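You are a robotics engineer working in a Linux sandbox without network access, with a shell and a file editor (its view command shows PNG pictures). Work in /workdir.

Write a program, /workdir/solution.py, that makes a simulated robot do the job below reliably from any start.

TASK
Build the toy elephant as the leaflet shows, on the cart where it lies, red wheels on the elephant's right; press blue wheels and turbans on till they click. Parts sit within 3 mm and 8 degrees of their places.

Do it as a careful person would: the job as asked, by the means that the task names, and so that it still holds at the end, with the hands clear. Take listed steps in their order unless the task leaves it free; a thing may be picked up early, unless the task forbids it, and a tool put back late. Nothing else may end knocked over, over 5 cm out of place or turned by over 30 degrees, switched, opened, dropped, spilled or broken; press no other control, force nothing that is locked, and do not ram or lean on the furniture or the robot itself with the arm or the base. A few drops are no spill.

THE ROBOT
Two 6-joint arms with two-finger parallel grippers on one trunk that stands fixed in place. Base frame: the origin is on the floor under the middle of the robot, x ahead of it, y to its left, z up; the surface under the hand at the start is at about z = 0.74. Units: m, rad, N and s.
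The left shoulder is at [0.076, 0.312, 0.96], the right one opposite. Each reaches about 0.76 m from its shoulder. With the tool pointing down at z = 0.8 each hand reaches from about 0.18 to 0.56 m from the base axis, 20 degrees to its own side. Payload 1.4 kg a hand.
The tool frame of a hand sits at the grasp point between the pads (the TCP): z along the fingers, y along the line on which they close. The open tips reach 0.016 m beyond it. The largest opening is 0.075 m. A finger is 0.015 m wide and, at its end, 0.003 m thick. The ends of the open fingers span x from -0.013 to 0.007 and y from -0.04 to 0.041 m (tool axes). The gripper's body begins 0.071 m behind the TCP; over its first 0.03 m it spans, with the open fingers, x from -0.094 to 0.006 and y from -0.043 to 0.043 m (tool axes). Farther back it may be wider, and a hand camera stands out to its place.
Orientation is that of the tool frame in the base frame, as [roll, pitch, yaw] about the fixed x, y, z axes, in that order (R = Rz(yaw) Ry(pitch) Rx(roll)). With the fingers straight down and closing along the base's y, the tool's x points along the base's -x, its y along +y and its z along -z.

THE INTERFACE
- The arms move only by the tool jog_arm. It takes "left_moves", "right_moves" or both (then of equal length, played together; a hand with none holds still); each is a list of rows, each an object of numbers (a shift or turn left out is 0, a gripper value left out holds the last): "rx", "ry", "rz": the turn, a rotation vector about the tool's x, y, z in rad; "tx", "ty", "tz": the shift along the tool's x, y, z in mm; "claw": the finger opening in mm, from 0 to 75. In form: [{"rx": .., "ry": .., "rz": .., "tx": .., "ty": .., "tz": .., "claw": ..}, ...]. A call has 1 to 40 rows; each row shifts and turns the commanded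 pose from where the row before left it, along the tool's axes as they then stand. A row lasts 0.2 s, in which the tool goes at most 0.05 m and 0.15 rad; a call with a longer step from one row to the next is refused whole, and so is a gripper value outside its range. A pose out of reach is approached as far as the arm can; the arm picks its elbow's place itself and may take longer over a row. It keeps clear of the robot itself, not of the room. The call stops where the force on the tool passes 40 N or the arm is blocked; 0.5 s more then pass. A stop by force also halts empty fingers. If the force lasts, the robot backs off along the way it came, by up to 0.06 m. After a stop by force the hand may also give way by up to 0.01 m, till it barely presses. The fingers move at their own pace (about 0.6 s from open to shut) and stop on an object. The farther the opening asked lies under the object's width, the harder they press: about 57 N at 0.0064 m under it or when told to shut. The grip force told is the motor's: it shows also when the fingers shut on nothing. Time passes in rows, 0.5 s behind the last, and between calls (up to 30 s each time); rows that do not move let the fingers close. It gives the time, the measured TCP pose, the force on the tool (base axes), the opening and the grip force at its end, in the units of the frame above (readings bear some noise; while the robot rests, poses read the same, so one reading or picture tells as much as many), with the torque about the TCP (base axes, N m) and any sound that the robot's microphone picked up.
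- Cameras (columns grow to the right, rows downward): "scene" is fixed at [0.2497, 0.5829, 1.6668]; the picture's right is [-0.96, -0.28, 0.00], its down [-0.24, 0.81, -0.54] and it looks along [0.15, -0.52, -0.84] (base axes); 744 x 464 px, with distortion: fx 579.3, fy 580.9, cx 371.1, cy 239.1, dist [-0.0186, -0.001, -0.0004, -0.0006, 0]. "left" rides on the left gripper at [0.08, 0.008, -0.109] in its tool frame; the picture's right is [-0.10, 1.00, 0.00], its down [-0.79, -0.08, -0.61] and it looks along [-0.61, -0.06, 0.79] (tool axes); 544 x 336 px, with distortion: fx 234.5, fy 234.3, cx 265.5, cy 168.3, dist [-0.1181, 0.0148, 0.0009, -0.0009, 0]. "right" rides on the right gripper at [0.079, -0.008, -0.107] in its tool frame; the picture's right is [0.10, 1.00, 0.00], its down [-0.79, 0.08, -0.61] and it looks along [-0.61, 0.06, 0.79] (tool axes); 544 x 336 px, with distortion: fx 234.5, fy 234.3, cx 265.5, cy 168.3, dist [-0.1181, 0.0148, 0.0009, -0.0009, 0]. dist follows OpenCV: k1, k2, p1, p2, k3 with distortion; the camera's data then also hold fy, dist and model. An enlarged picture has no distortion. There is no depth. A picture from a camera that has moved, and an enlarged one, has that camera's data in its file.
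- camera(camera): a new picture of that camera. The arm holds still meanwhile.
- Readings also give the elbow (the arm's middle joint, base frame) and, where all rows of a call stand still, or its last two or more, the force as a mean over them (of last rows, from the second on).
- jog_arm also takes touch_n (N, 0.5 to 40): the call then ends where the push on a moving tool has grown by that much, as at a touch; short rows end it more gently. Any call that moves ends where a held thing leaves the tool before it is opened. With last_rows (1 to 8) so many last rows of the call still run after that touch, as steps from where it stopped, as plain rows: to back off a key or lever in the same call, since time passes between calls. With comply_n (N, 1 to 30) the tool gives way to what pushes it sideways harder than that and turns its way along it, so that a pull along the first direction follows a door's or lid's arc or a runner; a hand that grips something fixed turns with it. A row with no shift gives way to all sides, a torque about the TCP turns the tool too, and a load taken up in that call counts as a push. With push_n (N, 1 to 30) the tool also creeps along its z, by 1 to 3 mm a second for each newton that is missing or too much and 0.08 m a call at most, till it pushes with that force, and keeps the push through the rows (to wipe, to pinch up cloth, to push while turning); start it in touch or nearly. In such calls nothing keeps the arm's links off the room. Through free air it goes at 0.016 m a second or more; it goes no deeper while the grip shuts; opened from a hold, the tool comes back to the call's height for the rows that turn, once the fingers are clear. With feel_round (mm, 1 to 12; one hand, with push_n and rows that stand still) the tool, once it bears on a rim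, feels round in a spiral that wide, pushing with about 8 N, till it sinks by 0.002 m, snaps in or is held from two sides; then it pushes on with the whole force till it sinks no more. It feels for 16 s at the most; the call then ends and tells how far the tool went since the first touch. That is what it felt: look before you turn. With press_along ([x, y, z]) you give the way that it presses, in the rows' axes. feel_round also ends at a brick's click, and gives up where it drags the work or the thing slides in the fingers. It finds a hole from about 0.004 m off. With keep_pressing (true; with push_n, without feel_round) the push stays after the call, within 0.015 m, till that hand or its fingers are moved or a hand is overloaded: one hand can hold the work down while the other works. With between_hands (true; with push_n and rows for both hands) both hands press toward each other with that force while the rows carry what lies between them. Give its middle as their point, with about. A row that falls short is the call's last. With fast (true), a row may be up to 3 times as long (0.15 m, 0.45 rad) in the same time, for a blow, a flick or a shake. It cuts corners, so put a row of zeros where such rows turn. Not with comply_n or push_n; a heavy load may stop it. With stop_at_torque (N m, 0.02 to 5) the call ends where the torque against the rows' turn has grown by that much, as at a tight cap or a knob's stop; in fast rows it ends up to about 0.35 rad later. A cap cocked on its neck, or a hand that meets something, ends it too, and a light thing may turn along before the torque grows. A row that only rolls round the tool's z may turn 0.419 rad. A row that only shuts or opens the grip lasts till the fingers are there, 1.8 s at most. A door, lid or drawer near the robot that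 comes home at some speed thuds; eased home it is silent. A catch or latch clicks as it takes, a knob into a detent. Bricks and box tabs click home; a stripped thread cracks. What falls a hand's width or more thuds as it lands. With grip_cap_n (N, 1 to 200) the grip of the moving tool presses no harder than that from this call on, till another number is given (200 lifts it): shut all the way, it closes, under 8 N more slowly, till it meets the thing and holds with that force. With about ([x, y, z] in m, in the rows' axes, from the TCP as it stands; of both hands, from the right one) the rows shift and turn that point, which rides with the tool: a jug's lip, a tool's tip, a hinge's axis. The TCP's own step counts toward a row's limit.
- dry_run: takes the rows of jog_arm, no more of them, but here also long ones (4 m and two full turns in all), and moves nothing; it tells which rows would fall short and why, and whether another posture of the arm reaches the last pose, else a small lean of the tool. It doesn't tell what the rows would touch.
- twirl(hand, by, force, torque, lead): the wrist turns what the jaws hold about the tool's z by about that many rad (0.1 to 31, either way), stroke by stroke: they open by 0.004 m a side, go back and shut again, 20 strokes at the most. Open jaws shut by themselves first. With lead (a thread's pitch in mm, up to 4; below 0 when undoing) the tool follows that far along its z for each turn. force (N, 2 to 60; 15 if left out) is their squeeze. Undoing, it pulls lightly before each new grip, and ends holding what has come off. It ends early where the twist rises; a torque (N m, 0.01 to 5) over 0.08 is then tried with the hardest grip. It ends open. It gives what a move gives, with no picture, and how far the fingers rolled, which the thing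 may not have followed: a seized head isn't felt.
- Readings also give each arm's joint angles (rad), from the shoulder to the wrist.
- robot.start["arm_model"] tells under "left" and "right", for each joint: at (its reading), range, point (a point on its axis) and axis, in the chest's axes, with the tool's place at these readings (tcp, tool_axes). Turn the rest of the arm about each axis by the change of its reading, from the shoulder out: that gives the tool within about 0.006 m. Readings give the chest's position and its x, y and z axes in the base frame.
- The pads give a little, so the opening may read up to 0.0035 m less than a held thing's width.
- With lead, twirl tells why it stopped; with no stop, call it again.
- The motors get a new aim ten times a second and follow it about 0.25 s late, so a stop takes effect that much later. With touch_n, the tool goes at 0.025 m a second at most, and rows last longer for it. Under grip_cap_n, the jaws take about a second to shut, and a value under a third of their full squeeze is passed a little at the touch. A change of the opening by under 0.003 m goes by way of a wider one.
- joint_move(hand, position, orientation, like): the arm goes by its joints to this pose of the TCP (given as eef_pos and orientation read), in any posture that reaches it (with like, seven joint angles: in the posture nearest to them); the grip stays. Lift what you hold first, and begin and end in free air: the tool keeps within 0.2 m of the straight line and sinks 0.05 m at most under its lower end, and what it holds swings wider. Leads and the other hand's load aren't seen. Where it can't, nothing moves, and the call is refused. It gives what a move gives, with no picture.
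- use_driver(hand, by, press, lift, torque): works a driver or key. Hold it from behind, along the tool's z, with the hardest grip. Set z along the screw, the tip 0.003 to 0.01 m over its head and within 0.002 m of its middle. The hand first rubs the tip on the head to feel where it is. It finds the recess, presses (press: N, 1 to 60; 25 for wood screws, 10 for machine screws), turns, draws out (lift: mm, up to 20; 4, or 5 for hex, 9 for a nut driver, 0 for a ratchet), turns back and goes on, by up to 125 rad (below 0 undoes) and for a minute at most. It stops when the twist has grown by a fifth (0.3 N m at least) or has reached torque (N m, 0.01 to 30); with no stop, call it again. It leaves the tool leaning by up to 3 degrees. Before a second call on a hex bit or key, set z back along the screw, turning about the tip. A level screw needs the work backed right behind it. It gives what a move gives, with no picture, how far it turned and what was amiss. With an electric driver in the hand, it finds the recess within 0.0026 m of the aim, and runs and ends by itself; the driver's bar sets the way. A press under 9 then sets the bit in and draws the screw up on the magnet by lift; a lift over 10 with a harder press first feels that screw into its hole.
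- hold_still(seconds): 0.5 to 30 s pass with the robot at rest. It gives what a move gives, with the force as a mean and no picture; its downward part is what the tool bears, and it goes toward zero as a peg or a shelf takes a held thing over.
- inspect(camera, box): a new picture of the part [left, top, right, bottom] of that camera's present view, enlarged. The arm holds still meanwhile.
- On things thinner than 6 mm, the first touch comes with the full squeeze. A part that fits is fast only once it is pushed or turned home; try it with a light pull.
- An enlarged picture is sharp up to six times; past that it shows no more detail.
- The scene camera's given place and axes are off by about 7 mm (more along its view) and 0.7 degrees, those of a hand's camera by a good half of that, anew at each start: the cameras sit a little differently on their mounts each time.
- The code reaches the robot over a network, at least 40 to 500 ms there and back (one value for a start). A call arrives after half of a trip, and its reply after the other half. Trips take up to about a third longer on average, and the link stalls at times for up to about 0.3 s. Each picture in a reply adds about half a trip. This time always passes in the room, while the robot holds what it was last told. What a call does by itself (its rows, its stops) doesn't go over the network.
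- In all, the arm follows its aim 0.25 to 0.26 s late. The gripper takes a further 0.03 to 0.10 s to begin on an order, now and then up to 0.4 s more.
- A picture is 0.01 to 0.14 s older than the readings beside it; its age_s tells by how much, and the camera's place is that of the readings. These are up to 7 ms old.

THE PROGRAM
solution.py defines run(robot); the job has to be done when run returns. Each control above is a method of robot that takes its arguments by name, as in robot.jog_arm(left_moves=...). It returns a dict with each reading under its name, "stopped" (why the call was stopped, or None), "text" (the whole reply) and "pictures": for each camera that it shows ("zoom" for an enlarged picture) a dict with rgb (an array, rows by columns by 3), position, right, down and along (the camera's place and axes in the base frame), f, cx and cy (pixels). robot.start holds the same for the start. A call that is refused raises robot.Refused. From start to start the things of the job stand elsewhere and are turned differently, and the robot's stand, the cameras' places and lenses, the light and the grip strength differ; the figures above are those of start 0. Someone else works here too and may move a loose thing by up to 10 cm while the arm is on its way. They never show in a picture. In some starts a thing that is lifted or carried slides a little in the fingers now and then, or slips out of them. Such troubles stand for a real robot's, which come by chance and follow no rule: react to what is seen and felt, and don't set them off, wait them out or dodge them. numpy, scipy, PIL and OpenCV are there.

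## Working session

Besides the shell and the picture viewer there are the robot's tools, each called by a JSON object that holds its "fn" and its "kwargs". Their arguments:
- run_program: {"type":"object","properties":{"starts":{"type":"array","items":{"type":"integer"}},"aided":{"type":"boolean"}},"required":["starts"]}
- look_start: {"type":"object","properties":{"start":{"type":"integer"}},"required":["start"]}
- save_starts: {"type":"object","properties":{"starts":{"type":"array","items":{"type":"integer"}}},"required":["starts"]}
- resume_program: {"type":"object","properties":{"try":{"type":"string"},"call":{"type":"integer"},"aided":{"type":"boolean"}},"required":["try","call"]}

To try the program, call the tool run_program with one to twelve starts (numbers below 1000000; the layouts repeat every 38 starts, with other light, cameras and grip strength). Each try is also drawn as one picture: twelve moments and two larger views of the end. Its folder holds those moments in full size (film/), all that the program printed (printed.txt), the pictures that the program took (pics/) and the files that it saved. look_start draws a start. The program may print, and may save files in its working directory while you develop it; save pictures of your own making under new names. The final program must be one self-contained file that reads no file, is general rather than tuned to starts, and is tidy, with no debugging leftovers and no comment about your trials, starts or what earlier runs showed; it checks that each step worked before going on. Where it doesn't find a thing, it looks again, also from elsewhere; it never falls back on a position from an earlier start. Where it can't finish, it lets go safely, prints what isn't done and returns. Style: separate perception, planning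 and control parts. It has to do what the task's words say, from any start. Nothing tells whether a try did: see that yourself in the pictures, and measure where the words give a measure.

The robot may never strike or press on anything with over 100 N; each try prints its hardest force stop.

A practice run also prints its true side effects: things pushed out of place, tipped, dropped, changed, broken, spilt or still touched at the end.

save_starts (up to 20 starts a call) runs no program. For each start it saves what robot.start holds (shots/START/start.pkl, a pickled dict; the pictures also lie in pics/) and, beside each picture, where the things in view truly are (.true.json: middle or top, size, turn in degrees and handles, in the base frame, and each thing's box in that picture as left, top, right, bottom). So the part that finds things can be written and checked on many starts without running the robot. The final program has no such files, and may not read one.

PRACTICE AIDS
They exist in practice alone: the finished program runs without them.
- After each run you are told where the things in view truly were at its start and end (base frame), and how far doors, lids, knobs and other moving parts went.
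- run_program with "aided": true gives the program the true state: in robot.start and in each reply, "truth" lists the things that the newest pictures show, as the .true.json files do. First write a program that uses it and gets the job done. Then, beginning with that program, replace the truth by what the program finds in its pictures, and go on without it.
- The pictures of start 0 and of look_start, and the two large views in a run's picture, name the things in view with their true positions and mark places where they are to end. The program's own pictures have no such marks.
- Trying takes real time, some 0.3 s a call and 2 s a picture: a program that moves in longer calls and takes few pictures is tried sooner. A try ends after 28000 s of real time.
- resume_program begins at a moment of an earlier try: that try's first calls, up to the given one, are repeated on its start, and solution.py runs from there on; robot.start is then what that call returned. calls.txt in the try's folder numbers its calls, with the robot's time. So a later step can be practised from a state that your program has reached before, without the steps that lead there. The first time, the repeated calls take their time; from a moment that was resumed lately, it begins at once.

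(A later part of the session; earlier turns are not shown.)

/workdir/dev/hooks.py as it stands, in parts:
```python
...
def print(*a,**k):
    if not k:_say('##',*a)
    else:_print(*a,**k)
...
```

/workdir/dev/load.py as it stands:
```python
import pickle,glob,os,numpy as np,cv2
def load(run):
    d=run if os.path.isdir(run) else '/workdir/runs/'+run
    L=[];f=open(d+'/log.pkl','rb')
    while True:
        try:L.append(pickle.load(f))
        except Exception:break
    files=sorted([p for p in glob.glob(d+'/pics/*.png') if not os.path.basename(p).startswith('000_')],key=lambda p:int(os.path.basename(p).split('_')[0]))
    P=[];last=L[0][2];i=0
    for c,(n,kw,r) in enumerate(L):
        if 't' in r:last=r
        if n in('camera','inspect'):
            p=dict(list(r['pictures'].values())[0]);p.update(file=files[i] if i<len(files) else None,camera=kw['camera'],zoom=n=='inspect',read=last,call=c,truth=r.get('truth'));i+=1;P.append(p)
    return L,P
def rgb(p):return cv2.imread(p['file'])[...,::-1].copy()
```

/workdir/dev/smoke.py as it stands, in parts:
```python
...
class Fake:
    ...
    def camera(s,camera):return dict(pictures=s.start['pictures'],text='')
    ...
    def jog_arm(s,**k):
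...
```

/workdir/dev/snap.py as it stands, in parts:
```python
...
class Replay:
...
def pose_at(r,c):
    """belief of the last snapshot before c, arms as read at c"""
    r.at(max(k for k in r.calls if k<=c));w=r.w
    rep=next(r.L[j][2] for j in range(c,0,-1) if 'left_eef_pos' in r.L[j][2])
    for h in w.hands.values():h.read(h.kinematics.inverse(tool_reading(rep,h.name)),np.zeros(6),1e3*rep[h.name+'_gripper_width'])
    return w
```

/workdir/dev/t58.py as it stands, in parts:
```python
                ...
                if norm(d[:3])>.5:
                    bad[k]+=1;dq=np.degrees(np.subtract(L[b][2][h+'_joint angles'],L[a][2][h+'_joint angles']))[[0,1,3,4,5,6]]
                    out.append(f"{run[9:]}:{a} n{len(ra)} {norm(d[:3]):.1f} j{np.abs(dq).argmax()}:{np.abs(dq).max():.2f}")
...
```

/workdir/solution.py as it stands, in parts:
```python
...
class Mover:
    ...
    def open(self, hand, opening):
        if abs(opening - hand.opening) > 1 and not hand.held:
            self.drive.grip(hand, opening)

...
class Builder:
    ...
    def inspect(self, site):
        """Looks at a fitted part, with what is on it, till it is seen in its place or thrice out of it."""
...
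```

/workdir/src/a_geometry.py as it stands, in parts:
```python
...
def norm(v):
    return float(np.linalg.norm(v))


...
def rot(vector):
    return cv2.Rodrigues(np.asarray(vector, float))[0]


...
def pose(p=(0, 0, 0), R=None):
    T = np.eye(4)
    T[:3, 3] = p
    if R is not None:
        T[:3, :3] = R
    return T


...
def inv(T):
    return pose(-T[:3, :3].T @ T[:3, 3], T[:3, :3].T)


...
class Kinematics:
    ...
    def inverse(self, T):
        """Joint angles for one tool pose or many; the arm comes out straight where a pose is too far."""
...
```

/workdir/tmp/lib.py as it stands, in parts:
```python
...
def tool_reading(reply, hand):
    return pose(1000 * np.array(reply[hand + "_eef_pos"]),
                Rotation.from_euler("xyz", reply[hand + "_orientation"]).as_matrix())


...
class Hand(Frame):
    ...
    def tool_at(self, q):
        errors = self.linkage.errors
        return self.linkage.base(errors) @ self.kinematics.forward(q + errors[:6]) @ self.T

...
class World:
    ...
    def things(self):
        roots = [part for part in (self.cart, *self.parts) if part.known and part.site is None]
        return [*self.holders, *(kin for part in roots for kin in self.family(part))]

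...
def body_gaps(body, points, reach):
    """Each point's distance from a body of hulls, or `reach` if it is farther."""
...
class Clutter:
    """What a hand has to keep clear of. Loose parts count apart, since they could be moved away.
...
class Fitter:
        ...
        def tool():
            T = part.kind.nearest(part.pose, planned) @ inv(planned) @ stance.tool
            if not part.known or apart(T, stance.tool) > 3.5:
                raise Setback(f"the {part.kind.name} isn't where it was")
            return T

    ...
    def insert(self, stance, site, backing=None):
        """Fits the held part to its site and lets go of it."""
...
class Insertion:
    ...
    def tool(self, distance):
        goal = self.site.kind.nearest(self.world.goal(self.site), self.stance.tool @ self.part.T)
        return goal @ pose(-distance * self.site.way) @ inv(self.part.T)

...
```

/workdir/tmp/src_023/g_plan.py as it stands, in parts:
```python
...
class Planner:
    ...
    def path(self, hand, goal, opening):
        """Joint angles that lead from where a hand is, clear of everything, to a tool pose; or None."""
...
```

View /workdir/tmp/v.png

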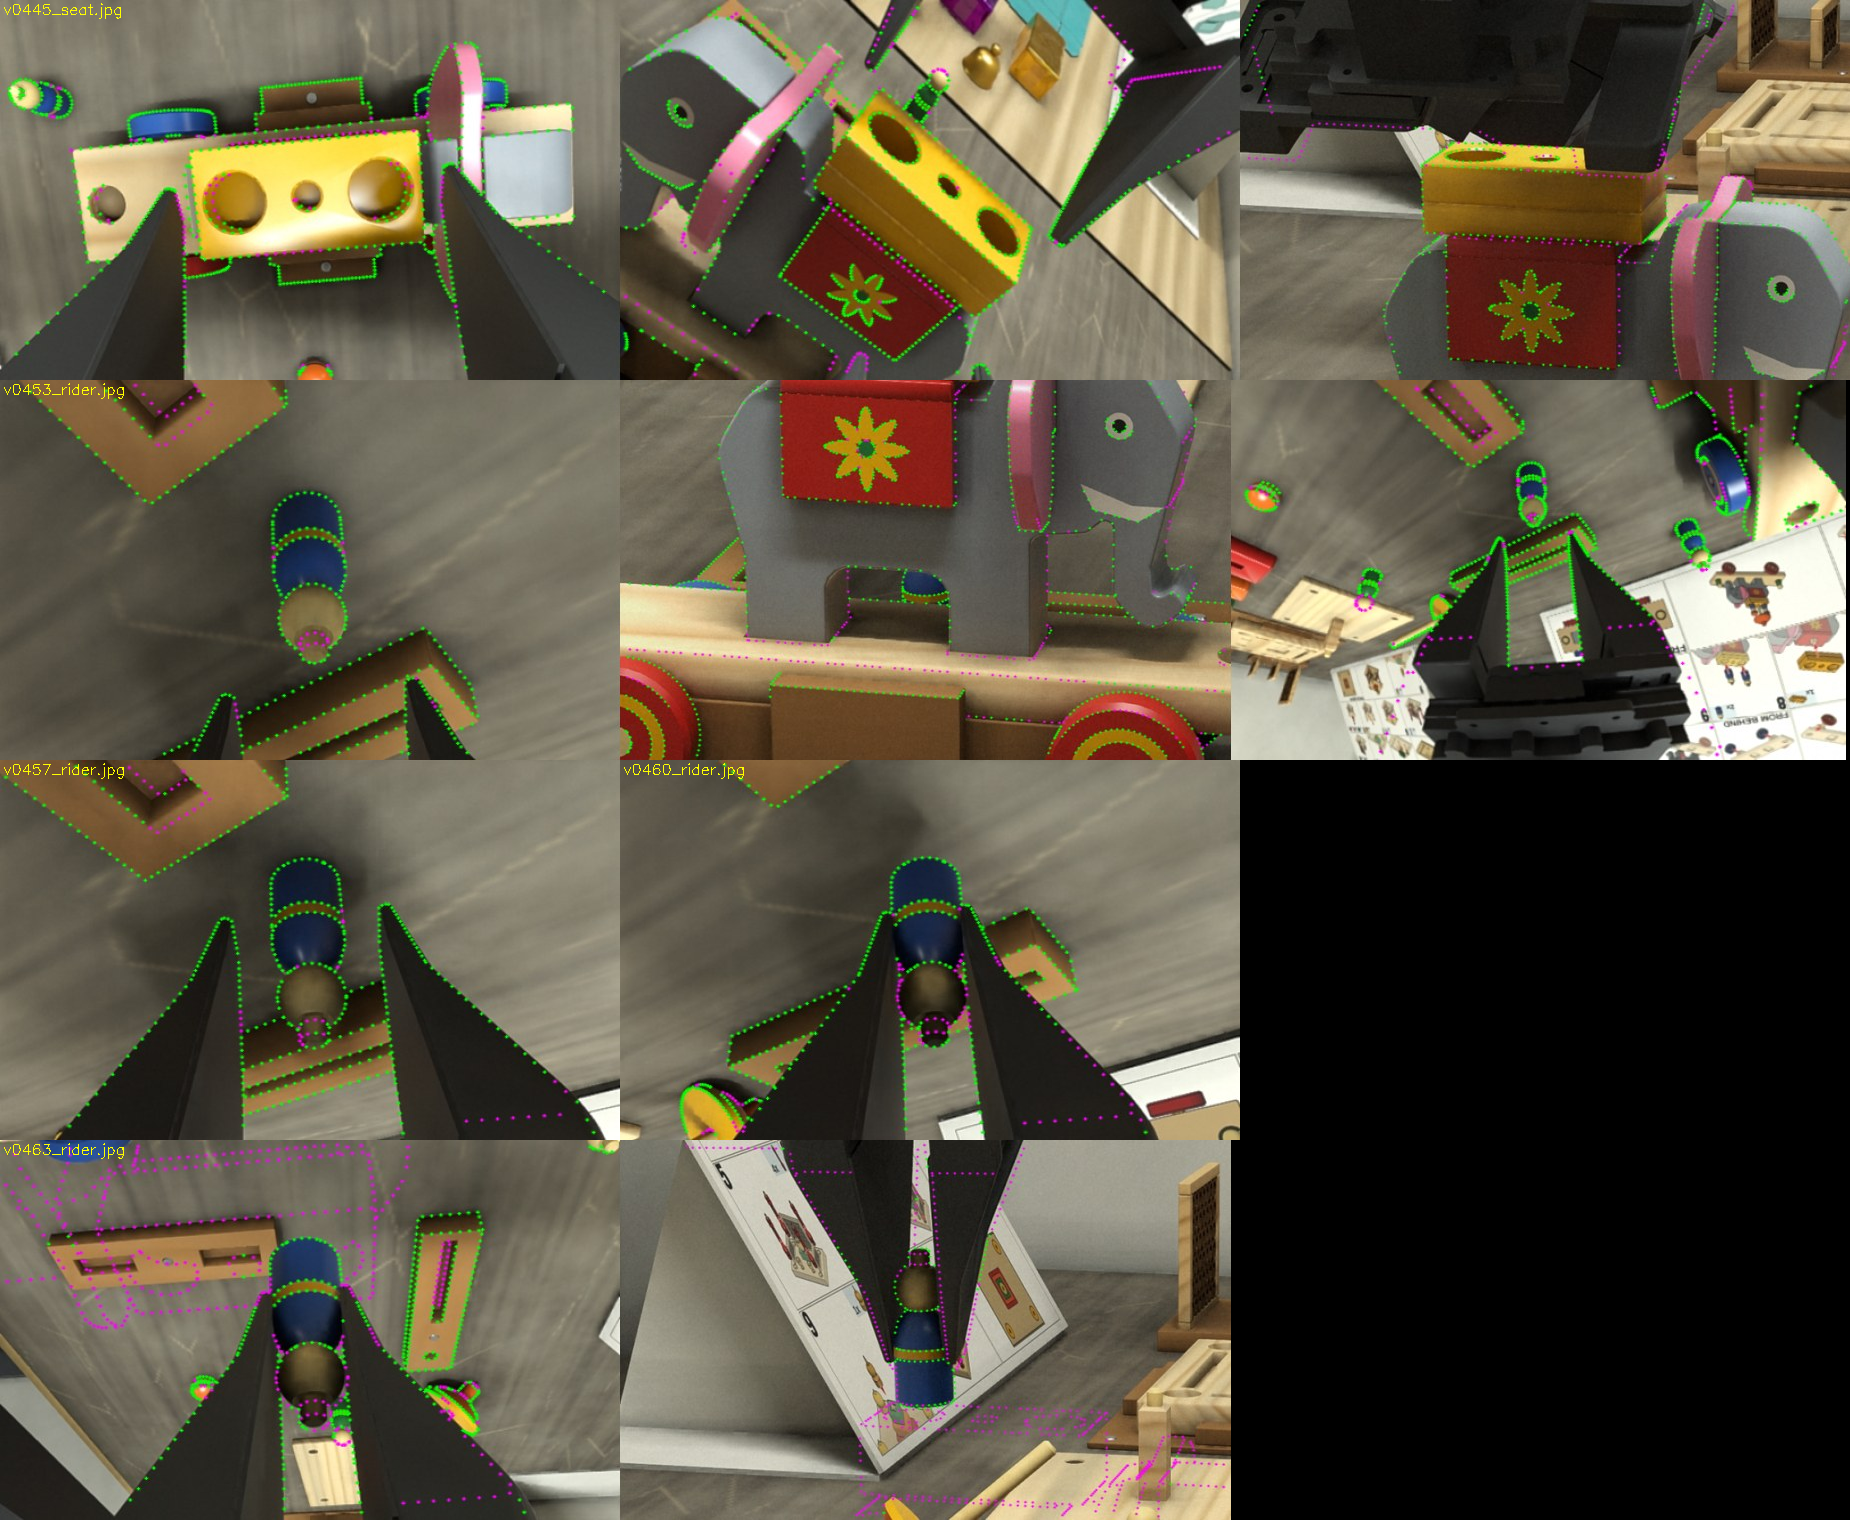

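```bash
cd /workdir/dev && cat snap.py; cat > t70.py <<'E'
from load import *
import sys
L,P=load('032_start199')
for c in range(446,465):
    n,kw,r=L[c]
    print(c,n,list(kw)[:3],len(kw.get('left_moves',[])),r.get('heard'),r.get('stopped'),np.round(np.array(r.get('left_eef_pos',[0]))*1e3,1),r.get('left_contact_force'),list((r.get('pictures') or {}).keys()))
E
python t70.py; cd ..; grep -n "PALM\|CAMERA\|LINKS\|HAND_EXTREMES\|SIGHT\|FINGERS" src/c_shapes.py; sed -n '/^class Hand/,/^class World/p' src/f_world.py
```

```text
from off import *
import gzip
exec(open('/workdir/dev/state.py').read())
class Replay:
    def __init__(s,run):
        s.dir='/workdir/runs/'+run;L,P=load(run);s.P={p['call']:p for p in P};s.L=L
        s.start=dict(L[0][2]);s.start['pictures']={k:dict(v,rgb=cv2.imread(f'{s.dir}/pics/000_{k}.png')[...,::-1]) for k,v in s.start['pictures'].items()}
        s.w=World(s);s.calls=sorted(int(f[-7:-3]) for f in glob.glob(s.dir+'/snap/s*'))
    def pic(s,c):
        p=s.P[c];return Picture(dict(p,rgb=rgb(p)),s.w.scene if p['camera']=='scene' else s.w.hands[p['camera']].camera)
    def at(s,c,kind='s'):
        d=pickle.load(gzip.open(f'{s.dir}/snap/{kind}{c:04d}.gz'));set_state(s.w,d['world']);s.d=d
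        if kind=='s':return s.w.belief.members[d['part']],[s.pic(k) for k in d['calls']],d['strays']
def sheet(w,pics,part=None,sc=1,raw=False):
    views=w.belief.predict(pics,w.present(),[part] if part else w.things(),np.zeros(len(w.belief.P)))
    for f,o,J in views:o.search(3);o.evidence(np.zeros(6),0)
    return [im for p in pics for im in ([overlay(p,[],sc)] if raw else [])+[overlay(p,views,sc)]]
def grid(ims,cols,h=336,w=544):
    ims=[cv2.resize(i,(w,h),interpolation=cv2.INTER_AREA) for i in ims]
    while len(ims)%cols:ims.append(0*ims[0])
    save('/workdir/tmp/v.png',np.vstack([np.hstack(ims[i:i+cols]) for i in range(0,len(ims),cols)]))
def pose_at(r,c):
    """belief of the last snapshot before c, arms as read at c"""
    r.at(max(k for k in r.calls if k<=c));w=r.w
    rep=next(r.L[j][2] for j in range(c,0,-1) if 'left_eef_pos' in r.L[j][2])
    for h in w.hands.values():h.read(h.kinematics.inverse(tool_reading(rep,h.name)),np.zeros(6),1e3*rep[h.name+'_gripper_width'])
    return w
446 camera ['camera'] 0 None None [0.] None ['scene']
447 jog_arm ['right_moves'] 0 None None [390.5  88.1 922.6] [-0.4, -0.6, -1.3] []
448 jog_arm ['left_moves'] 3 None None [391.3  88.  934.7] [-1.1, -0.3, -1.0] []
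449 jog_arm ['left_moves'] 31 None None [414.4 -56.3 814. ] [0.9, -0.4, -0.1] []
450 jog_arm ['left_moves', 'grip_cap_n'] 2 None None [414.3 -55.8 813.4] [0.6, -0.2, 0.1] []
451 inspect ['camera', 'box'] 0 None None [0.] None ['zoom']
452 inspect ['camera', 'box'] 0 None None [0.] None ['zoom']
453 camera ['camera'] 0 None None [0.] None ['left']
454 jog_arm ['left_moves'] 5 None None [413.4 -56.8 791.8] [-3.8, 4.4, 0.6] []
455 jog_arm ['left_moves'] 6 None None [413.9 -57.3 767.4] [1.5, -2.0, 1.4] []
456 jog_arm ['left_moves'] 1 None None [414.7 -57.1 766.7] [0.1, 0.7, -0.1] []
457 inspect ['camera', 'box'] 0 None None [0.] None ['zoom']
458 jog_arm ['left_moves', 'grip_cap_n'] 2 None None [415.  -57.2 766.2] [0.4, 0.1, -0.3] []
459 jog_arm ['left_moves'] 9 None None [415.4 -56.5 790.1] [-0.2, 0.1, -1.4] []
460 inspect ['camera', 'box'] 0 None None [0.] None ['zoom']
461 jog_arm ['left_moves'] 21 None None [408.4  93.9 933.6] [0.3, -0.3, -2.3] []
462 inspect ['camera', 'box'] 0 None None [0.] None ['zoom']
463 inspect ['camera', 'box'] 0 None None [0.] None ['zoom']
464 jog_arm ['right_moves'] 0 None None [412.6  91.5 938.5] [-1.5, 0.4, -1.0] []
120:    return [*PALM, rod((-44, 0, -90), (-44, 0, -198), 33), Hull(camera, padding=4), rod((-30, 0, -110), (88, 8 * side, -122), 9)]
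123:PALM = [Hull(box_corners((-94, -43, -92), (6, 43, -64)), padding=3)]
124:HAND_EXTREMES = np.array([(5.5, 0, 16), (-6.3, 0, 16), (105, 0, -118), (93, 0, -100),
126:SIGHT = [rod((80, 0, -109), (8, 0, -6), 4)]
127:FINGERS = {side: finger_shape(side) for side in (-1, 1)}
128:LINKS = [[rod(60 * Z, 294 * Z, 41, "white")],
class Hand(Frame):
    """The true tool frame of an arm, with all that rides on it; `engaged` is its stance while it is close to the work."""

    def __init__(self, robot, name, belief):
        self.name, self.kinematics = name, Kinematics(name)
        self.linkage = Linkage(belief, self.kinematics)
        super().__init__(belief, pose((0.4, 0, -1)), variances(0.4, 0.1), self.linkage, hand_shape(SIDE[name]))
        mount = inv(tool_reading(robot.start, name)) @ camera_pose(robot.start["pictures"][name])
        self.camera = Camera(robot, name, belief, mount, variances(3.2, 0.25), self)
        self.fingers = [Fixed(pose(), self, shape) for shape in FINGERS.values()]
        self.links = [Fixed(pose(), None, shape) for shape in LINKS]
        self.opening, self.held, self.engaged = 75.0, None, None

    def read(self, q, sense, opening):
        self.linkage.read(q, sense)
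        self.opening = opening
        for finger, side in zip(self.fingers, FINGERS):
            finger.T = pose(side * opening / 2 * Y)
        for link, T in zip(self.links, self.link_poses(q)):
            link.T = T

    def joints(self, T):
        """About what the joints read when the tool is truly at this pose, or at each of these."""
        errors = self.linkage.errors
        return self.kinematics.inverse(inv(self.linkage.base(errors)) @ T @ inv(self.T)) - errors[:6]

    def exact_joints(self, T):
        q, linkage = self.joints(T), self.linkage
        return q + linkage.errors[:6] - linkage.bend(linkage.errors, self.kinematics.gravity(q)) - linkage.slack

    def tool_at(self, q):
        errors = self.linkage.errors
        return self.linkage.base(errors) @ self.kinematics.forward(q + errors[:6]) @ self.T

    def margin(self, T):
        return self.kinematics.margin(self.joints(T))

    def link_poses(self, q):
        errors = self.linkage.errors
        base, (_, points, axes) = self.linkage.base(errors), self.kinematics.chain(q + errors[:6])
        return [base @ pose(a, tool_axes(b - a, axes[1])) for a, b in zip(points[1:4], points[2:5])]

    def body(self, T, opening, laden=False):
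        """The fingers, the hand, the arm's links and, if `laden`, the held part, with the tool at T."""
        q = self.joints(T)
        fingers = [(shape, T @ pose(side * opening / 2 * Y)) for side, shape in FINGERS.items()]
        load = [(self.held.kind.hulls, T @ self.held.T)] if laden and self.held else []
        return Body([*fingers, (self.shape, T), *zip(LINKS, self.link_poses(q)), *load], self.kinematics.forward(q) @ inv(T))


class Holder(Fixed):
    def __init__(self, bench, shape):
        super().__init__(pose(), bench, shape)
        self.points = surface_points(shape, 4)


class Part(Frame):
    """It is `known` while its pose is; once fitted it has a `site`, and is `approved` when found to sit well there."""

    def __init__(self, belief, kind, parent, T=None, covariance=ON_TABLE):
        super().__init__(belief, pose() if T is None else T, covariance, parent, kind.shape)
        self.kind, self.points, self.known = kind, kind.points, T is not None
        self.site, self.approved = None, False

    @property
    def centre(self):
        return apply(self.pose, self.kind.centre)

    @property
    def doubt(self):
        return max(self.spread(self.kind.centre + end * self.kind.radius * Z) for end in (-0.7, 0.7))


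class World:
```

```bash
cd /workdir && sed -n '/def corners/,/def next_carry/p' src/g_plan.py; sed -n '195,256p' src/c_shapes.py
```

```text
    def corners(self, retreat):
        """The joint angles to pass between the ends, or None if there is no way, not even by the pose `retreat`."""
        hand = self.hand
        if self.passable(*self.ends):
            return []
        detours = [shifted(hand.tool_at(q), shift) for q in np.linspace(*self.ends, 3)
                   for shift in product((0, -90, 50), (0, 90, -90), (25, 60, 110, 170, 240))]
        nodes = hand.kinematics.limited(hand.joints(np.array([retreat, *detours])), JOINT_MARGIN)
        nodes = self.ends + [q for q in nodes if self.clearance(q) >= self.needed(q)]
        lengths, checked = np.array([[self.sweep(a, b) + 10 if i < j else 0 for j, b in enumerate(nodes)]
                                     for i, a in enumerate(nodes)]), set()
        while True:
            onward, route = dijkstra(lengths, directed=False, indices=1, return_predecessors=True)[1], [0]
            if onward[0] < 0:
                return None
            while route[-1] != 1:
                route.append(onward[route[-1]])
            for i, j in pairwise(route):
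                if (i, j) not in checked and not self.passable(nodes[i], nodes[j]):
                    lengths[i, j] = lengths[j, i] = 0
                    break
                checked.add((i, j))
            else:
                return [nodes[i] for i in route[1:-1]]


class Planner:
    def __init__(self, world):
        self.world = world

    def free_room(self, clutter, height):
        """A map of the spare area in cells of 4 mm: the distance from all things and from the lanes to the axles."""
        x, y = np.meshgrid(*(np.arange(low, high + 1, 4) for low, high in SPARE_AREA.T))
        free = np.pad(np.ones(np.subtract(x.shape, 2), np.uint8), 1)
        cells = np.round((apply(clutter.to_bench, clutter.points)[:, :2] - SPARE_AREA[0]) / 4).astype(int)
        free[tuple(np.clip(cells[:, ::-1], 0, np.subtract(x.shape, 1)).T)] = 0
        floor = apply(clutter.to_leaflet @ self.world.bench.pose, np.c_[x.ravel(), y.ravel(), np.ones(x.size)])
        free[LEAFLET_STAND.distance(floor).reshape(x.shape) < 15] = 0
        if not all(self.world.part_at(site) for site in SITES if site.kind is WHEEL):
            free[(np.abs(x) < 135) & (np.abs(y - 20) < 120 + height)] = 0
        return 4 * cv2.distanceTransform(free, cv2.DIST_L2, 5)

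    def spare_places(self, part, clutter, rests, least=0):
        """Free places on the table, `least` or more from the part: near it, near either arm, and where both reach."""
        bench, kind, places = self.world.bench.pose, part.kind, []
        grid = np.array(list(product(*(np.arange(low, high, 14) for low, high in SPARE_AREA.T), [0])), float)
        spots = apply(bench, grid)
        away = [np.abs(np.linalg.norm(spots[:, :2] - hand.kinematics.base[:2], axis=1) - 340)
                for hand in self.world.hands.values()]
        near = np.linalg.norm((spots - part.centre)[:, :2], axis=1)
        aims = np.array([*away, np.max(away, 0), np.max(away, 0) + 0.5 * near, np.min(away, 0) + near])
        aims += 3 * np.clip(270 - spots[:, 0], 0, None)
        for rest, period in rests:
            points = apply(rest, kind.points)
            height, footprint = points[:, 2].max(), 8 * np.unique(np.round(points[:, :2] / 8), axis=0)
            free, toll = self.free_room(clutter, height), ROLLING_COST * (kind.round and abs(rest[2, 2]) < 0.1)
            for yaw in np.arange(0, period - 0.01, 30 * DEG):
                room = lookup(free, (grid[:, None, :2] + footprint @ rz(yaw)[:2, :2].T - SPARE_AREA[0]) / 4).min(1)
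                cramped = np.where((room > 14) & (near >= least), np.clip(35 + 0.4 * height - room, 0, None), np.inf)
                chosen = np.unique(np.argmin(aims + 5 * cramped, 1))
                places += [Place(kind, pose(spots[i], rz(yaw)) @ rest, clutter, toll=toll)
                           for i in chosen if np.isfinite(cramped[i])]
        return places

    def next_carry(self, site, backing, shun=()):
            [(16 * X, Z, 13, 0), (-3 * Z, X, 47.4, 2.5), *((z * Z, X, 10.4, 1) for z in (25, 40, 62))])
WHEEL = Kind("wheel", [wheel_shape("blue", 3.8)], "blue", ROUND, [-Z, X],
             [(z * Z, X, 47.4, cost) for z, cost in ((0, 0), (2.5, 0.1), (4.9, 0.3))])
ELEPHANT = Kind("elephant", elephant_shape(), "grey", 1, [-Z, Y, -Y],
                [((15, 0, 68), Y, 27.8, 0), ((-20, 0, 68), Y, 27.8, 1), ((65, 0, 78), Y, 27.8, 1),
                 ((-4, 0, 95), X, 9.1, 2), ((33, 0, 10), X, 25.3, 2)], weight=1.5)
EARS = Kind("ears", ears_shape(), "pink", 2, [Y],
            [((0, 0, 40), Y, 6.8, 0), ((28, 0, 40), Y, 6.8, 0), ((36, 0, 34), Y, 6.8, 0.2),
             *(pinch for y in (-2, 2) for pinch in (((29.4, y, 15), X, 29, 1), ((28, y, 27), Z, 54, 1)))])
SADDLE = Kind("saddle", saddle_shape(), "red", 2, [-Z, Z, Y, X],
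              [(30 * Z, Y, 39, 0), (36 * Z, X, 53.8, 0.8), (12 * Z, Y, 39, 1), ((0, 17, 20), X, 53.8, 1)],
              rolls=(90, 180, 270))
SEAT = Kind("seat", seat_shape(), "yellow", 2, [-Z, Z, Y, X],
            [(13 * Z, Y, 33.7, 0), ((20, 0, 13), Y, 33.7, 0.8), (11 * Z, Z, 21.4, 1), (13 * Z, X, 69.6, 2)],
            rolls=[180])
RIDER = Kind("rider", figure_shape("blue", True), "blue", ROUND, [-Z, X], FIGURE_PINCHES)
GUARD = Kind("guard", figure_shape("green", False), "green", ROUND, [-Z, X], FIGURE_PINCHES)
TURBAN = Kind("turban", turban_shape(), "orange", ROUND, [-Z, X, Z], [(7 * Z, X, 20.8, 0), (8.5 * Z, X, 20.8, 0.4)])
PARASOL = Kind("parasol", parasol_shape(), "orange yellow", ROUND, [(0.777, 0, 0.629), (0.945, 0, -0.327)],
               [(26 * Z, X, 8, 0), (48 * Z, X, 8, 0), (72 * Z, X, 55.8, 0.5), (95 * Z, X, 14, 0.3)])
LOOSE_KINDS = (PARASOL, ELEPHANT, SADDLE, SEAT, RIDER, RIDER, GUARD, GUARD, TURBAN, TURBAN)

ACROSS = rx(np.pi / 2)
RACKED = [(AXLE, pose((x, 238, 27.6), ACROSS)) for x in (-115, -35)]
RACKED += [(WHEEL, pose((x, -150, 27.6), ACROSS)) for x in (-115, -35)]
RACKED += [(EARS, pose((100, -187, 4), rz(np.pi / 2)))]
EARS_ON_DECK = [pose((x, y, 53.1), rz(yaw * DEG)) for x, y, yaw in ((97, 21, 0), (97, -21, 0), (94, 0, 45), (88, 0, 90), (94, 0, 135))]


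class Site:
    """A place in the toy: a part of this kind belongs at the pose T on the part at the site `base`.

    It goes in along `way`, by `depth` from where its point `lead` could first touch (both in its own axes).
    `play` is how far (mm, degrees) it can shift there, and `clicks` says that it has to be pressed home.
    It is let go `short` of its place where a finger would be caught.
    """

    def __init__(self, name, kind, base, T, depth, play, way=-Z, lead=0, clicks=False, short=0):
        self.name, self.kind, self.base, self.T, self.short = name, kind, base, T, short
        self.depth, self.play, self.way, self.lead, self.clicks = depth, play, way, lead * Z, clicks


def leaflet_steps():
    """The sites in the leaflet's order. The elephant faces the robot, which puts the red wheels on its right."""
    ends = (("front", -1), ("rear", 1))
    axles = [Site(f"{end} axle", AXLE, None, pose((80.1 * s, 37, 27.6), ACROSS), 75.5, ((0.6, 1, 0.6), 0.5), Z, 82.5,
                  short=13) for end, s in ends]
    wheels = [Site(f"{end} blue wheel", WHEEL, axle, pose(76.3 * Z), 12.7, (0.3, 1), lead=-6.5, clicks=True)
              for (end, _), axle in zip(ends, axles)]
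    elephant = Site("elephant", ELEPHANT, None, pose(47.9 * Z, rz(np.pi)), 5.7, (0.7, 0.6))
    ears = Site("ears", EARS, elephant, pose((50.1, 0, 52.1), rz(np.pi / 2)), 49.5, (0.6, 1.5), lead=26.4)
    saddle = Site("saddle", SADDLE, elephant, pose((-4, 0, 54.4)), 34.5, (0.4, 1), lead=15)
    seat = Site("seat", SEAT, elephant, pose((-4, 0, 94.2)), 8.5, (0.4, 2))
    riders = [Site(f"{end} rider", RIDER, seat, pose((-22.5 * s, 0, 9.9)), 12, (0.4, 0.7)) for end, s in ends[::-1]]
    turbans = [Site(f"{end} turban", TURBAN, rider, pose(42 * Z), 6, (0.3, 2), clicks=True)
               for (end, _), rider in zip(ends[::-1], riders)]
    parasol = Site("parasol", PARASOL, seat, pose(9.9 * Z), 12, (0.3, 2))
    guards = [Site(f"{end} guard", GUARD, None, pose((113.1 * s, 0, 43.2)), 10.2, (0.6, 0.7)) for end, s in ends[::-1]]
    return [*axles, *wheels, elephant, ears, saddle, seat, *riders, *turbans, parasol, *guards]


SITES = leaflet_steps()
```

```bash
cd /workdir/dev && sed -n 112,135p ../src/c_shapes.py; cat > t70.py <<'E'
from snap import *
import sys
np.set_printoptions(precision=1,suppress=True,linewidth=200)
run,hn,a,b=sys.argv[1],sys.argv[2],int(sys.argv[3]),int(sys.argv[4])
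r=Replay(run)
for c in range(a,b+1):
    n,kw,rep=r.L[c]
    if n!='jog_arm' or hn+'_moves' not in kw: continue
    w=pose_at(r,c);h=w.hands[hn]
    rows=kw[hn+'_moves']
    T=tool_reading(rep,hn);Ts=[T]
    for row in rows[::-1]:
        T=T@inv(pose([row.get(k,0) for k in('tx','ty','tz')],rot(np.array([row.get(k,0) for k in('rx','ry','rz')],float))));Ts.insert(0,T)
    cl=Clutter(w,[h.held] if h.held else [])
    for i,T in enumerate(Ts):
        q=h.kinematics.inverse(T);tool=h.tool_at(q)
        body=h.body(tool,h.opening,laden=True);out=[]
        for k,(shape,Tb) in enumerate(body):
            for j,hull in enumerate(shape):
                g=body_gaps([([hull],Tb)],cl.points,60)
                if g.min()<35: out.append((round(g.min(),1),k,j,getattr(getattr(cl.things[cl.owners[g.argmin()]],'kind',None),'name','fix')))
        print(c,i,tool[:3,3],np.degrees(q),sorted(out)[:4])
E
python t70.py 032_start199 left 454 461 | sed 's/np.float64//g'
```

```text
    slide = box_corners((-94, 2, -67), (5, 23, -50))
    return [Hull(np.multiply(points, (1, side, 1)), padding=padding)
            for points, padding in ((tip + neck, 0), (neck + root, 0), (slide, 3))]


def hand_shape(side):
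    """The palm, the motors behind it and the camera on its rod, in the tool's axes."""
    camera = apply(pose((80, 8 * side, -109), ry(-37.5 * DEG)), box_corners((-16, -16, -27), (16, 16, -1)))
    return [*PALM, rod((-44, 0, -90), (-44, 0, -198), 33), Hull(camera, padding=4), rod((-30, 0, -110), (88, 8 * side, -122), 9)]


PALM = [Hull(box_corners((-94, -43, -92), (6, 43, -64)), padding=3)]
HAND_EXTREMES = np.array([(5.5, 0, 16), (-6.3, 0, 16), (105, 0, -118), (93, 0, -100),
                          *product((-94, 5), (-25, 25), [-50]), *product((-94, 5), (-43, 43), [-64]), (-44, 0, -200)])
SIGHT = [rod((80, 0, -109), (8, 0, -6), 4)]
FINGERS = {side: finger_shape(side) for side in (-1, 1)}
LINKS = [[rod(60 * Z, 294 * Z, 41, "white")],
         [rod(-30 * Z, 282 * Z, 41, "white"), Hull(box_corners((-54, -30, -30), (54, 68, 110)), padding=4)],
         [rod(-30 * Z, 104 * Z, 41), rod((0, 0, 68), (0, 102, 68), 38)]]
TRUNK = [Hull(box_corners((-90, -450, 790), (168, 450, 858))), rod((-40, 0, 850), (-40, 0, 1600), 55),
         *(rod((60, 300 * side, 850), (60, 300 * side, 1005), 88) for side in (-1, 1))]
LEAFLET = Hull(box_corners((0, -210, 0), (2, 210, 297)) @ ry(30 * DEG).T + 11 * Z, "paper")
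LEAFLET_STAND = Hull(np.vstack([LEAFLET.corners, box_corners((-6, -210, 0), (190, 210, 1))]), padding=4)
NEIGHBOURS = [Hull(box_corners(*box)) for box in (
454 0 [405.8 -71.6 821.2] [46.  54.4 62.5 47.9 96.3 14.1] [((17.1), 1, 0, 'rider'), ((17.8), 0, 0, 'rider'), ((20.5), 2, 2, 'ears'), ((30.7), 2, 3, 'ears')]
454 1 [405.7 -71.5 817.2] [45.9 54.5 63.3 47.  96.  14.1] [((14.3), 1, 0, 'rider'), ((16.3), 0, 0, 'rider'), ((20.2), 2, 2, 'ears'), ((29.3), 2, 3, 'ears')]
454 2 [405.7 -71.8 812.9] [46.  54.9 63.6 46.4 96.  14.2] [((13.2), 1, 0, 'rider'), ((15.8), 0, 0, 'rider'), ((20.5), 2, 2, 'ears'), ((28.1), 2, 3, 'ears')]
454 3 [405.6 -72.  808.5] [46.  55.2 63.9 45.7 96.  14.3] [((11.5), 1, 0, 'rider'), ((13.8), 0, 0, 'rider'), ((20.8), 2, 2, 'ears'), ((28.5), 2, 3, 'ears')]
454 4 [405.7 -72.2 804.2] [46.  55.6 64.2 45.1 96.  14.3] [((9.3), 1, 0, 'rider'), ((12.2), 0, 0, 'rider'), ((21.0), 2, 2, 'ears'), ((25.7), 0, 1, 'rider')]
454 5 [405.7 -72.4 799.9] [46.  56.  64.4 44.5 96.  14.4] [((8.1), 1, 0, 'rider'), ((12.4), 0, 0, 'rider'), ((21.3), 2, 2, 'ears'), ((21.7), 0, 1, 'rider')]
455 0 [405.7 -73.3 801. ] [46.  56.  64.3 44.5 95.8 14.4] [((7.7), 1, 0, 'rider'), ((13.2), 0, 0, 'rider'), ((21.6), 2, 2, 'ears'), ((22.5), 0, 1, 'rider')]
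455 1 [405.4 -73.  796.7] [46.  56.3 64.7 43.8 95.8 14.3] [((7.5), 1, 0, 'rider'), ((13.0), 0, 0, 'rider'), ((18.7), 1, 1, 'rider'), ((18.9), 0, 1, 'rider')]
455 2 [405.6 -72.9 792.5] [46.  56.6 65.  43.1 95.8 14.3] [((7.6), 1, 0, 'rider'), ((12.9), 0, 0, 'rider'), ((14.7), 1, 1, 'rider'), ((17.0), 0, 1, 'rider')]
455 3 [405.9 -73.  788.3] [46.  57.  65.3 42.5 95.8 14.3] [((7.8), 1, 0, 'rider'), ((12.2), 1, 1, 'rider'), ((12.3), 0, 0, 'rider'), ((16.0), 0, 1, 'rider')]
455 4 [406.1 -72.9 784. ] [46.  57.4 65.6 41.8 95.8 14.3] [((7.4), 1, 0, 'rider'), ((11.6), 0, 0, 'rider'), ((11.8), 1, 1, 'rider'), ((14.1), 0, 1, 'rider')]
455 5 [406.2 -72.9 779.8] [46.  57.8 65.8 41.1 95.9 14.3] [((6.9), 1, 0, 'rider'), ((9.9), 1, 1, 'rider'), ((11.5), 0, 0, 'rider'), ((12.6), 0, 1, 'rider')]
455 6 [406.5 -72.9 775.6] [46.  58.2 66.  40.5 95.9 14.4] [((7.1), 1, 0, 'rider'), ((8.6), 1, 1, 'rider'), ((11.3), 0, 0, 'rider'), ((12.1), 0, 1, 'rider')]
456 0 [405.9 -71.8 772.7] [45.9 58.4 66.4 40.1 95.7 14.5] [((7.6), 1, 0, 'rider'), ((8.8), 1, 1, 'rider'), ((10.8), 0, 0, 'rider'), ((11.7), 0, 1, 'rider')]
456 1 [407.3 -72.6 774.9] [45.9 58.3 66.  40.4 95.8 14.6] [((7.6), 1, 0, 'rider'), ((9.2), 1, 1, 'rider'), ((10.7), 0, 0, 'rider'), ((11.6), 0, 1, 'rider')]
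458 0 [407.6 -72.8 774.4] [45.9 58.5 65.7 40.5 95.9 14.5] [((-1.4), 1, 0, 'rider'), ((0.8), 0, 0, 'rider'), ((3.0), 1, 1, 'rider'), ((4.2), 0, 1, 'rider')]
458 1 [407.6 -72.8 774.4] [45.9 58.5 65.7 40.5 95.9 14.5] [((-1.4), 1, 0, 'rider'), ((0.8), 0, 0, 'rider'), ((3.0), 1, 1, 'rider'), ((4.2), 0, 1, 'rider')]
458 2 [407.6 -72.8 774.4] [45.9 58.5 65.7 40.5 95.9 14.5] [((-1.4), 1, 0, 'rider'), ((0.8), 0, 0, 'rider'), ((3.0), 1, 1, 'rider'), ((4.2), 0, 1, 'rider')]
459 0 [405.9 -70.  766.4] [45.9 59.2 66.2 40.  96.1 14.7] [((-0.8), 0, 0, 'rider'), ((-0.5), 1, 0, 'rider'), ((1.2), 0, 1, 'rider'), ((1.5), 1, 1, 'rider')]
459 1 [407.3 -71.9 775.5] [45.8 58.3 65.8 40.7 95.9 14.6] [((-0.9), 1, 0, 'rider'), ((0.2), 0, 0, 'rider'), ((4.0), 1, 1, 'rider'), ((4.6), 0, 1, 'rider')]
459 2 [407.7 -72.4 778.8] [45.8 58.1 65.5 41.2 95.9 14.6] [((-0.4), 1, 0, 'rider'), ((1.0), 0, 0, 'rider'), ((4.3), 1, 1, 'rider'), ((6.3), 0, 1, 'rider')]
459 3 [407.7 -72.3 781.6] [45.8 57.8 65.4 41.6 95.9 14.6] [((-0.4), 1, 0, 'rider'), ((1.5), 0, 0, 'rider'), ((5.0), 1, 1, 'rider'), ((6.2), 0, 1, 'rider')]
459 4 [407.7 -72.3 784.4] [45.8 57.6 65.2 42.  95.9 14.6] [((-0.5), 1, 0, 'rider'), ((1.5), 0, 0, 'rider'), ((6.6), 1, 1, 'rider'), ((7.2), 0, 1, 'rider')]
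459 5 [407.7 -72.3 787.2] [45.8 57.3 65.  42.5 95.9 14.6] [((-0.6), 1, 0, 'rider'), ((1.4), 0, 0, 'rider'), ((9.2), 1, 1, 'rider'), ((9.3), 0, 1, 'rider')]
459 6 [407.8 -72.3 789.9] [45.8 57.1 64.8 42.9 95.9 14.6] [((-0.5), 1, 0, 'rider'), ((1.3), 0, 0, 'rider'), ((11.8), 0, 1, 'rider'), ((11.8), 1, 1, 'rider')]
459 7 [407.7 -72.3 792.7] [45.8 56.8 64.6 43.3 95.9 14.6] [((-0.2), 1, 0, 'rider'), ((1.3), 0, 0, 'rider'), ((14.4), 0, 1, 'rider'), ((14.4), 1, 1, 'rider')]
459 8 [407.7 -72.3 795.6] [45.8 56.6 64.4 43.8 95.9 14.6] [((0.6), 1, 0, 'rider'), ((1.7), 0, 0, 'rider'), ((17.0), 0, 1, 'rider'), ((17.0), 1, 1, 'rider')]
459 9 [407.7 -72.1 798.3] [45.8 56.4 64.2 44.2 95.9 14.6] [((1.4), 1, 0, 'rider'), ((3.1), 0, 0, 'rider'), ((19.6), 0, 1, 'rider'), ((19.6), 1, 1, 'rider')]
461 0 [400.3 -67.5 790.5] [46.  55.9 66.6 43.3 95.8 14.9] [((20.6), 2, 2, 'ears'), ((21.2), 6, 0, 'fix'), ((23.6), 0, 0, 'fix'), ((29.0), 2, 3, 'ears')]
461 1 [399.9 -67.8 795.6] [46.  55.7 65.9 44.5 95.7 14.9] [((20.9), 2, 2, 'ears'), ((24.0), 6, 0, 'fix'), ((25.6), 0, 0, 'fix'), ((29.2), 2, 3, 'ears')]
461 2 [400.  -67.7 804.2] [45.9 55.1 64.9 46.2 95.6 14.8] [((20.8), 2, 2, 'ears'), ((28.8), 2, 3, 'ears'), ((29.3), 6, 0, 'fix'), ((30.4), 0, 0, 'fix')]
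461 3 [399.9 -67.3 817. ] [45.9 54.3 63.3 48.7 95.6 14.8] [((20.5), 2, 2, 'ears'), ((31.0), 2, 3, 'ears')]
461 4 [399.1 -65.9 836.4] [45.8 53.1 61.  52.6 95.4 14.8] [((19.8), 2, 2, 'ears')]
461 5 [401.7 -60.8 852.2] [45.  52.9 57.8 56.6 93.6  9. ] [((15.7), 2, 2, 'ears')]
461 6 [404.6 -54.6 857.1] [44.2 53.9 54.7 60.  91.2  1.3] [((19.4), 2, 2, 'seat')]
461 7 [408.4 -49.3 867.6] [43.3 54.2 51.7 63.3 88.8 -6.5] [((20.8), 2, 2, 'seat')]
461 8 [412.2 -44.3 878.5] [ 42.5  54.5  48.6  66.7  86.4 -14.2] [((28.4), 2, 2, 'seat')]
461 9 [416.  -39.5 889.4] [ 41.6  54.8  45.6  70.   84.  -22. ] []
461 10 [419.4 -34.9 900.1] [ 40.8  55.   42.8  73.2  81.6 -29.7] []
461 11 [422.6 -30.7 911. ] [ 40.   55.1  40.1  76.4  79.2 -37.4] []
461 12 [425.4 -26.9 921.7] [ 39.1  55.1  37.5  79.5  76.8 -45.2] []
461 13 [426.8 -16.3 934.6] [ 37.8  53.   38.5  81.3  75.  -51.4] []
461 14 [427.7   9.5 939.7] [ 35.3  47.3  47.6  78.5  74.6 -53.9] []
461 15 [423.   34.5 941.9] [ 33.2  41.9  56.5  76.   74.2 -56.2] [((20.9), 6, 0, 'seat'), ((31.5), 0, 0, 'seat'), ((33.4), 1, 0, 'seat')]
461 16 [417.3  52.7 942.2] [ 31.6  38.   63.   74.2  74.  -57.8] [((8.3), 6, 0, 'seat'), ((18.3), 0, 0, 'seat'), ((22.2), 1, 0, 'seat')]
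461 17 [412.1  65.5 941.7] [ 30.6  35.2  67.6  72.8  73.8 -58.8] [((7.6), 6, 0, 'seat'), ((18.3), 0, 0, 'seat'), ((18.6), 1, 0, 'seat')]
461 18 [408.   74.4 941.1] [ 29.8  33.3  70.8  71.9  73.7 -59.6] [((6.9), 6, 0, 'seat'), ((17.5), 0, 0, 'seat'), ((17.9), 1, 0, 'seat')]
461 19 [404.7  80.7 940.5] [ 29.3  31.9  73.1  71.2  73.6 -60.2] [((6.3), 6, 0, 'seat'), ((16.5), 1, 0, 'seat'), ((16.8), 0, 0, 'seat')]
461 20 [404.   82.3 940.3] [ 29.2  31.5  73.6  71.1  73.6 -60.3] [((6.1), 6, 0, 'seat'), ((16.7), 1, 0, 'seat'), ((17.0), 0, 0, 'seat')]
461 21 [404.   82.3 940.3] [ 29.2  31.5  73.6  71.1  73.6 -60.3] [((6.1), 6, 0, 'seat'), ((16.7), 1, 0, 'seat'), ((17.0), 0, 0, 'seat')]
```

```bash
cd /workdir/dev && cat > t71.py <<'E'
from load import *
import sys,glob,os
np.set_printoptions(precision=1,suppress=True,linewidth=200)
allv=[]
for d in sorted(glob.glob('/workdir/runs/'+sys.argv[1]+'*')):
    run=os.path.basename(d);L,P=load(run);v=[]
    J=[c for c in range(len(L)) if L[c][0]=='jog_arm' and 'left_eef_pos' in L[c][2]]
    for a,b in zip(J,J[1:]):
        for h in('left','right'):
            ra=L[a][1].get(h+'_moves');rb=L[b][1].get(h+'_moves',[])
            if ra and len(ra)>8 and ra[-1]=={} and not any('tx' in x for x in rb):
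                dd=(np.array(L[b][2][h+'_eef_pos'])-L[a][2][h+'_eef_pos'])*1e3
                v.append(np.linalg.norm(dd))
                if v[-1]>2.5:print(run,a,h,len(ra),dd,np.degrees(np.subtract(L[b][2][h+'_joint angles'],L[a][2][h+'_joint angles']))[[0,1,3,4,5,6]], round(L[a][2]['t']-L[a-1][2].get('t',0),2))
    print(run,len(v),np.percentile(v,[50,90,100]))
E
python t71.py 032; grep -n "def sweep" -A8 ../src/*.py
```

```text
032_start190 324 left 16 [-1.3  0.  -2.7] [-0.1 -0.1  0.7 -0.5  0.   0. ] 467.4
032_start190 41 [0.2 1.6 3. ]
032_start191 240 left 24 [-0.9 -0.3 -3.8] [ 0.1  0.   0.8 -0.8  0.   0. ] 334.0
032_start191 41 [0.2 0.9 3.9]
032_start192 439 left 16 [-0.9  1.4 -3.1] [ 0.   0.   0.5 -0.2  0.  -0.1] 4.9
032_start192 37 [0.2 1.  3.5]
032_start193 45 [0.2 1.  1.8]
032_start194 494 left 21 [2.6 1.1 1.5] [-0.1  0.2 -0.4 -0.3  0.1  0.1] 737.0
032_start194 50 [0.2 1.1 3.2]
032_start195 52 [0.2 0.7 1.9]
032_start196 46 [0.2 1.2 2.5]
032_start197 265 left 16 [-0.7  1.6 -3.3] [ 0.   0.   0.7 -0.6  0.4  0. ] 427.0
032_start197 42 [0.2 1.  3.7]
032_start198 41 [0.2 0.6 2.4]
032_start199 461 left 21 [ 4.2 -2.4  4.9] [-0.1  0.  -1.1  0.   0.   0. ] 674.7
032_start199 70 [0.3 1.  6.9]
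032_start204 49 [0.2 0.9 1.9]
032_start207 48 [0.2 1.  1.9]
../src/a_geometry.py:185:    def sweep(self, q, other):
../src/a_geometry.py-186-        """About how far the fastest point of the hand travels between two sets of joint angles."""
../src/a_geometry.py-187-        motion = self.jacobian((q + other) / 2) @ (other - q)
../src/a_geometry.py-188-        return norm(motion[:3]) + 140 * norm(motion[3:])
```

```bash
cd /workdir/dev && cat > t72.py <<'E'
from load import *
L,P=load('032_start199')
rows=L[461][1]['left_moves']
open('/workdir/solution.py','w').write('''
import numpy as np
ROWS=%r
def show(robot,tag):
    r=robot.camera(camera="scene")
    print(tag,[(t['name'],t['centre'],t.get('tilt')) for t in r.get('truth') or [] if 'wooden ele' in t['name'] or 'seat' in t['name']])
def tail(robot,r,n=8):
    print('  end',r['t'],np.round(np.degrees(r['left_joint angles']),1))
    for i in range(n):
        p=robot.inspect(camera="left",box=[200,100,260,140]);z=p['pictures']['zoom']
        print('  ',p.get('t'),np.round(np.array(z['position'])*1e3,1),np.round(z['along'],4),np.round(z['right'],4))
    r=robot.hold_still(seconds=0.5)
    print('  rest',r['t'],np.round(np.degrees(r['left_joint angles']),1),r['left_eef_pos'])
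def run(robot):
    show(robot,'before')
    r=robot.jog_arm(left_moves=ROWS[:13]);tail(robot,r)
    show(robot,'after 13')
    slow=[{k:v/4 for k,v in row.items()} for row in ROWS[13:]]
    r=robot.jog_arm(left_moves=slow);tail(robot,r,4)
    show(robot,'after slow rest')
''' % (rows,))
E
python t72.py
```

```text
(no output)
```

{"fn": "resume_program", "kwargs": {"try": "032_start199", "call": 460, "aided": true}}

```text
start 199: the program ran to its end; ended at 678 s after 19 calls; force stops 0; side effects: toy rider is still touched; picture: runs/033_start199/film.png
truly, at the start (base frame, m): red wheel with axle middle [0.268, 0.28, 0.768], turned -69.0 degrees; red wheel with axle middle [0.348, 0.28, 0.768], turned -69.0 degrees; wooden elephant middle [0.511, 0.308, 0.791], turned -120.0 degrees; elephant ears middle [0.483, -0.107, 0.77], turned -90.0 degrees; red saddle middle [0.514, 0.158, 0.76], turned 89.0 degrees; yellow seat middle [0.19, 0.35, 0.751], turned 85.0 degrees; toy parasol middle [0.492, -0.272, 0.776], turned 44.0 degrees; blue rider middle [0.411, -0.067, 0.764], turned -173.0 degrees; green guard middle [0.283, 0.017, 0.762], turned -33.0 degrees; blue rider middle [0.539, 0.016, 0.764], turned -72.0 degrees; green guard middle [0.411, -0.279, 0.762], turned -161.0 degrees; blue wheel middle [0.268, -0.07, 0.768], turned 180.0 degrees; blue wheel middle [0.348, -0.07, 0.768], turned 180.0 degrees; orange turban middle [0.396, 0.202, 0.748], turned -102.0 degrees; orange turban middle [0.295, -0.231, 0.748], turned -13.0 degrees; pine toy cart middle [0.383, 0.08, 0.776], turned 180.0 degrees
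truly, at the end (base frame, m): red wheel with axle middle [0.462, 0.078, 0.767], turned 0.0 degrees; red wheel with axle middle [0.302, 0.079, 0.767], turned 0.0 degrees; wooden elephant middle [0.361, 0.08, 0.839], turned 180.0 degrees; elephant ears middle [0.332, 0.081, 0.866], turned -90.0 degrees; red saddle middle [0.386, 0.08, 0.862], turned 180.0 degrees; yellow seat middle [0.386, 0.08, 0.893], turned 180.0 degrees; toy parasol middle [0.492, -0.272, 0.776], turned 44.0 degrees; blue rider middle [0.427, 0.005, 0.935], turned 127.0 degrees; green guard middle [0.38, 0.408, 0.762], turned -48.0 degrees; blue rider middle [0.539, 0.016, 0.764], turned -72.0 degrees; green guard middle [0.411, -0.279, 0.762], turned -161.0 degrees; blue wheel middle [0.462, 0.04, 0.767], turned 3.0 degrees; blue wheel middle [0.302, 0.041, 0.767], turned 179.0 degrees; orange turban middle [0.396, 0.202, 0.748], turned -102.0 degrees; orange turban middle [0.295, -0.231, 0.748], turned -13.0 degrees; pine toy cart middle [0.382, 0.08, 0.776], turned 180.0 degrees
before [('wooden elephant', [0.361, 0.08, 0.839], 0), ('yellow seat', [0.386, 0.08, 0.893], 0)]
  end 671.8 [ 37.8  54.2   0.   32.5  83.3  75.2 -51.5]
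   None [ 452.9  101.5 1022.6] [-0.0846 -0.8199 -0.5662] [ 0.9942 -0.1075  0.0073]
   None [ 452.9  101.5 1022.6] [-0.0844 -0.8198 -0.5663] [ 0.9942 -0.1073  0.0071]
   None [ 452.9  101.5 1022.6] [-0.0844 -0.8198 -0.5664] [ 0.9942 -0.1072  0.007 ]
   None [ 452.9  101.5 1022.6] [-0.0844 -0.8198 -0.5664] [ 0.9942 -0.1072  0.007 ]
   None [ 452.9  101.5 1022.6] [-0.0844 -0.8198 -0.5664] [ 0.9942 -0.1072  0.007 ]
   None [ 452.9  101.5 1022.6] [-0.0844 -0.8197 -0.5664] [ 0.9942 -0.1072  0.007 ]
   None [ 452.9  101.5 1022.6] [-0.0844 -0.8197 -0.5664] [ 0.9942 -0.1072  0.0069]
   None [ 452.9  101.5 1022.6] [-0.0844 -0.8197 -0.5664] [ 0.9942 -0.1072  0.0069]
  rest 674.1 [ 37.8  54.3   0.   32.5  83.4  75.2 -51.5] [0.442, -0.0078, 0.9434]
after 13 [('wooden elephant', [0.361, 0.08, 0.839], 0), ('yellow seat', [0.386, 0.08, 0.893], 0)]
  end 676.4 [ 36.   47.    0.   46.9  78.3  75.  -53.4]
   None [ 447.   125.4 1019.5] [-0.0967 -0.8102 -0.578 ] [ 0.9941 -0.1075 -0.0155]
   None [ 447.   125.4 1019.5] [-0.0967 -0.8102 -0.578 ] [ 0.9941 -0.1075 -0.0155]
   None [ 447.   125.4 1019.5] [-0.0967 -0.8102 -0.578 ] [ 0.9941 -0.1075 -0.0155]
   None [ 447.   125.4 1019.5] [-0.0967 -0.8102 -0.578 ] [ 0.9941 -0.1075 -0.0155]
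  rest 678.1 [ 36.   46.9   0.   46.9  78.3  75.  -53.4] [0.434, 0.0174, 0.9387]
after slow rest [('wooden elephant', [0.361, 0.08, 0.839], 0), ('yellow seat', [0.386, 0.08, 0.893], 0)]
```

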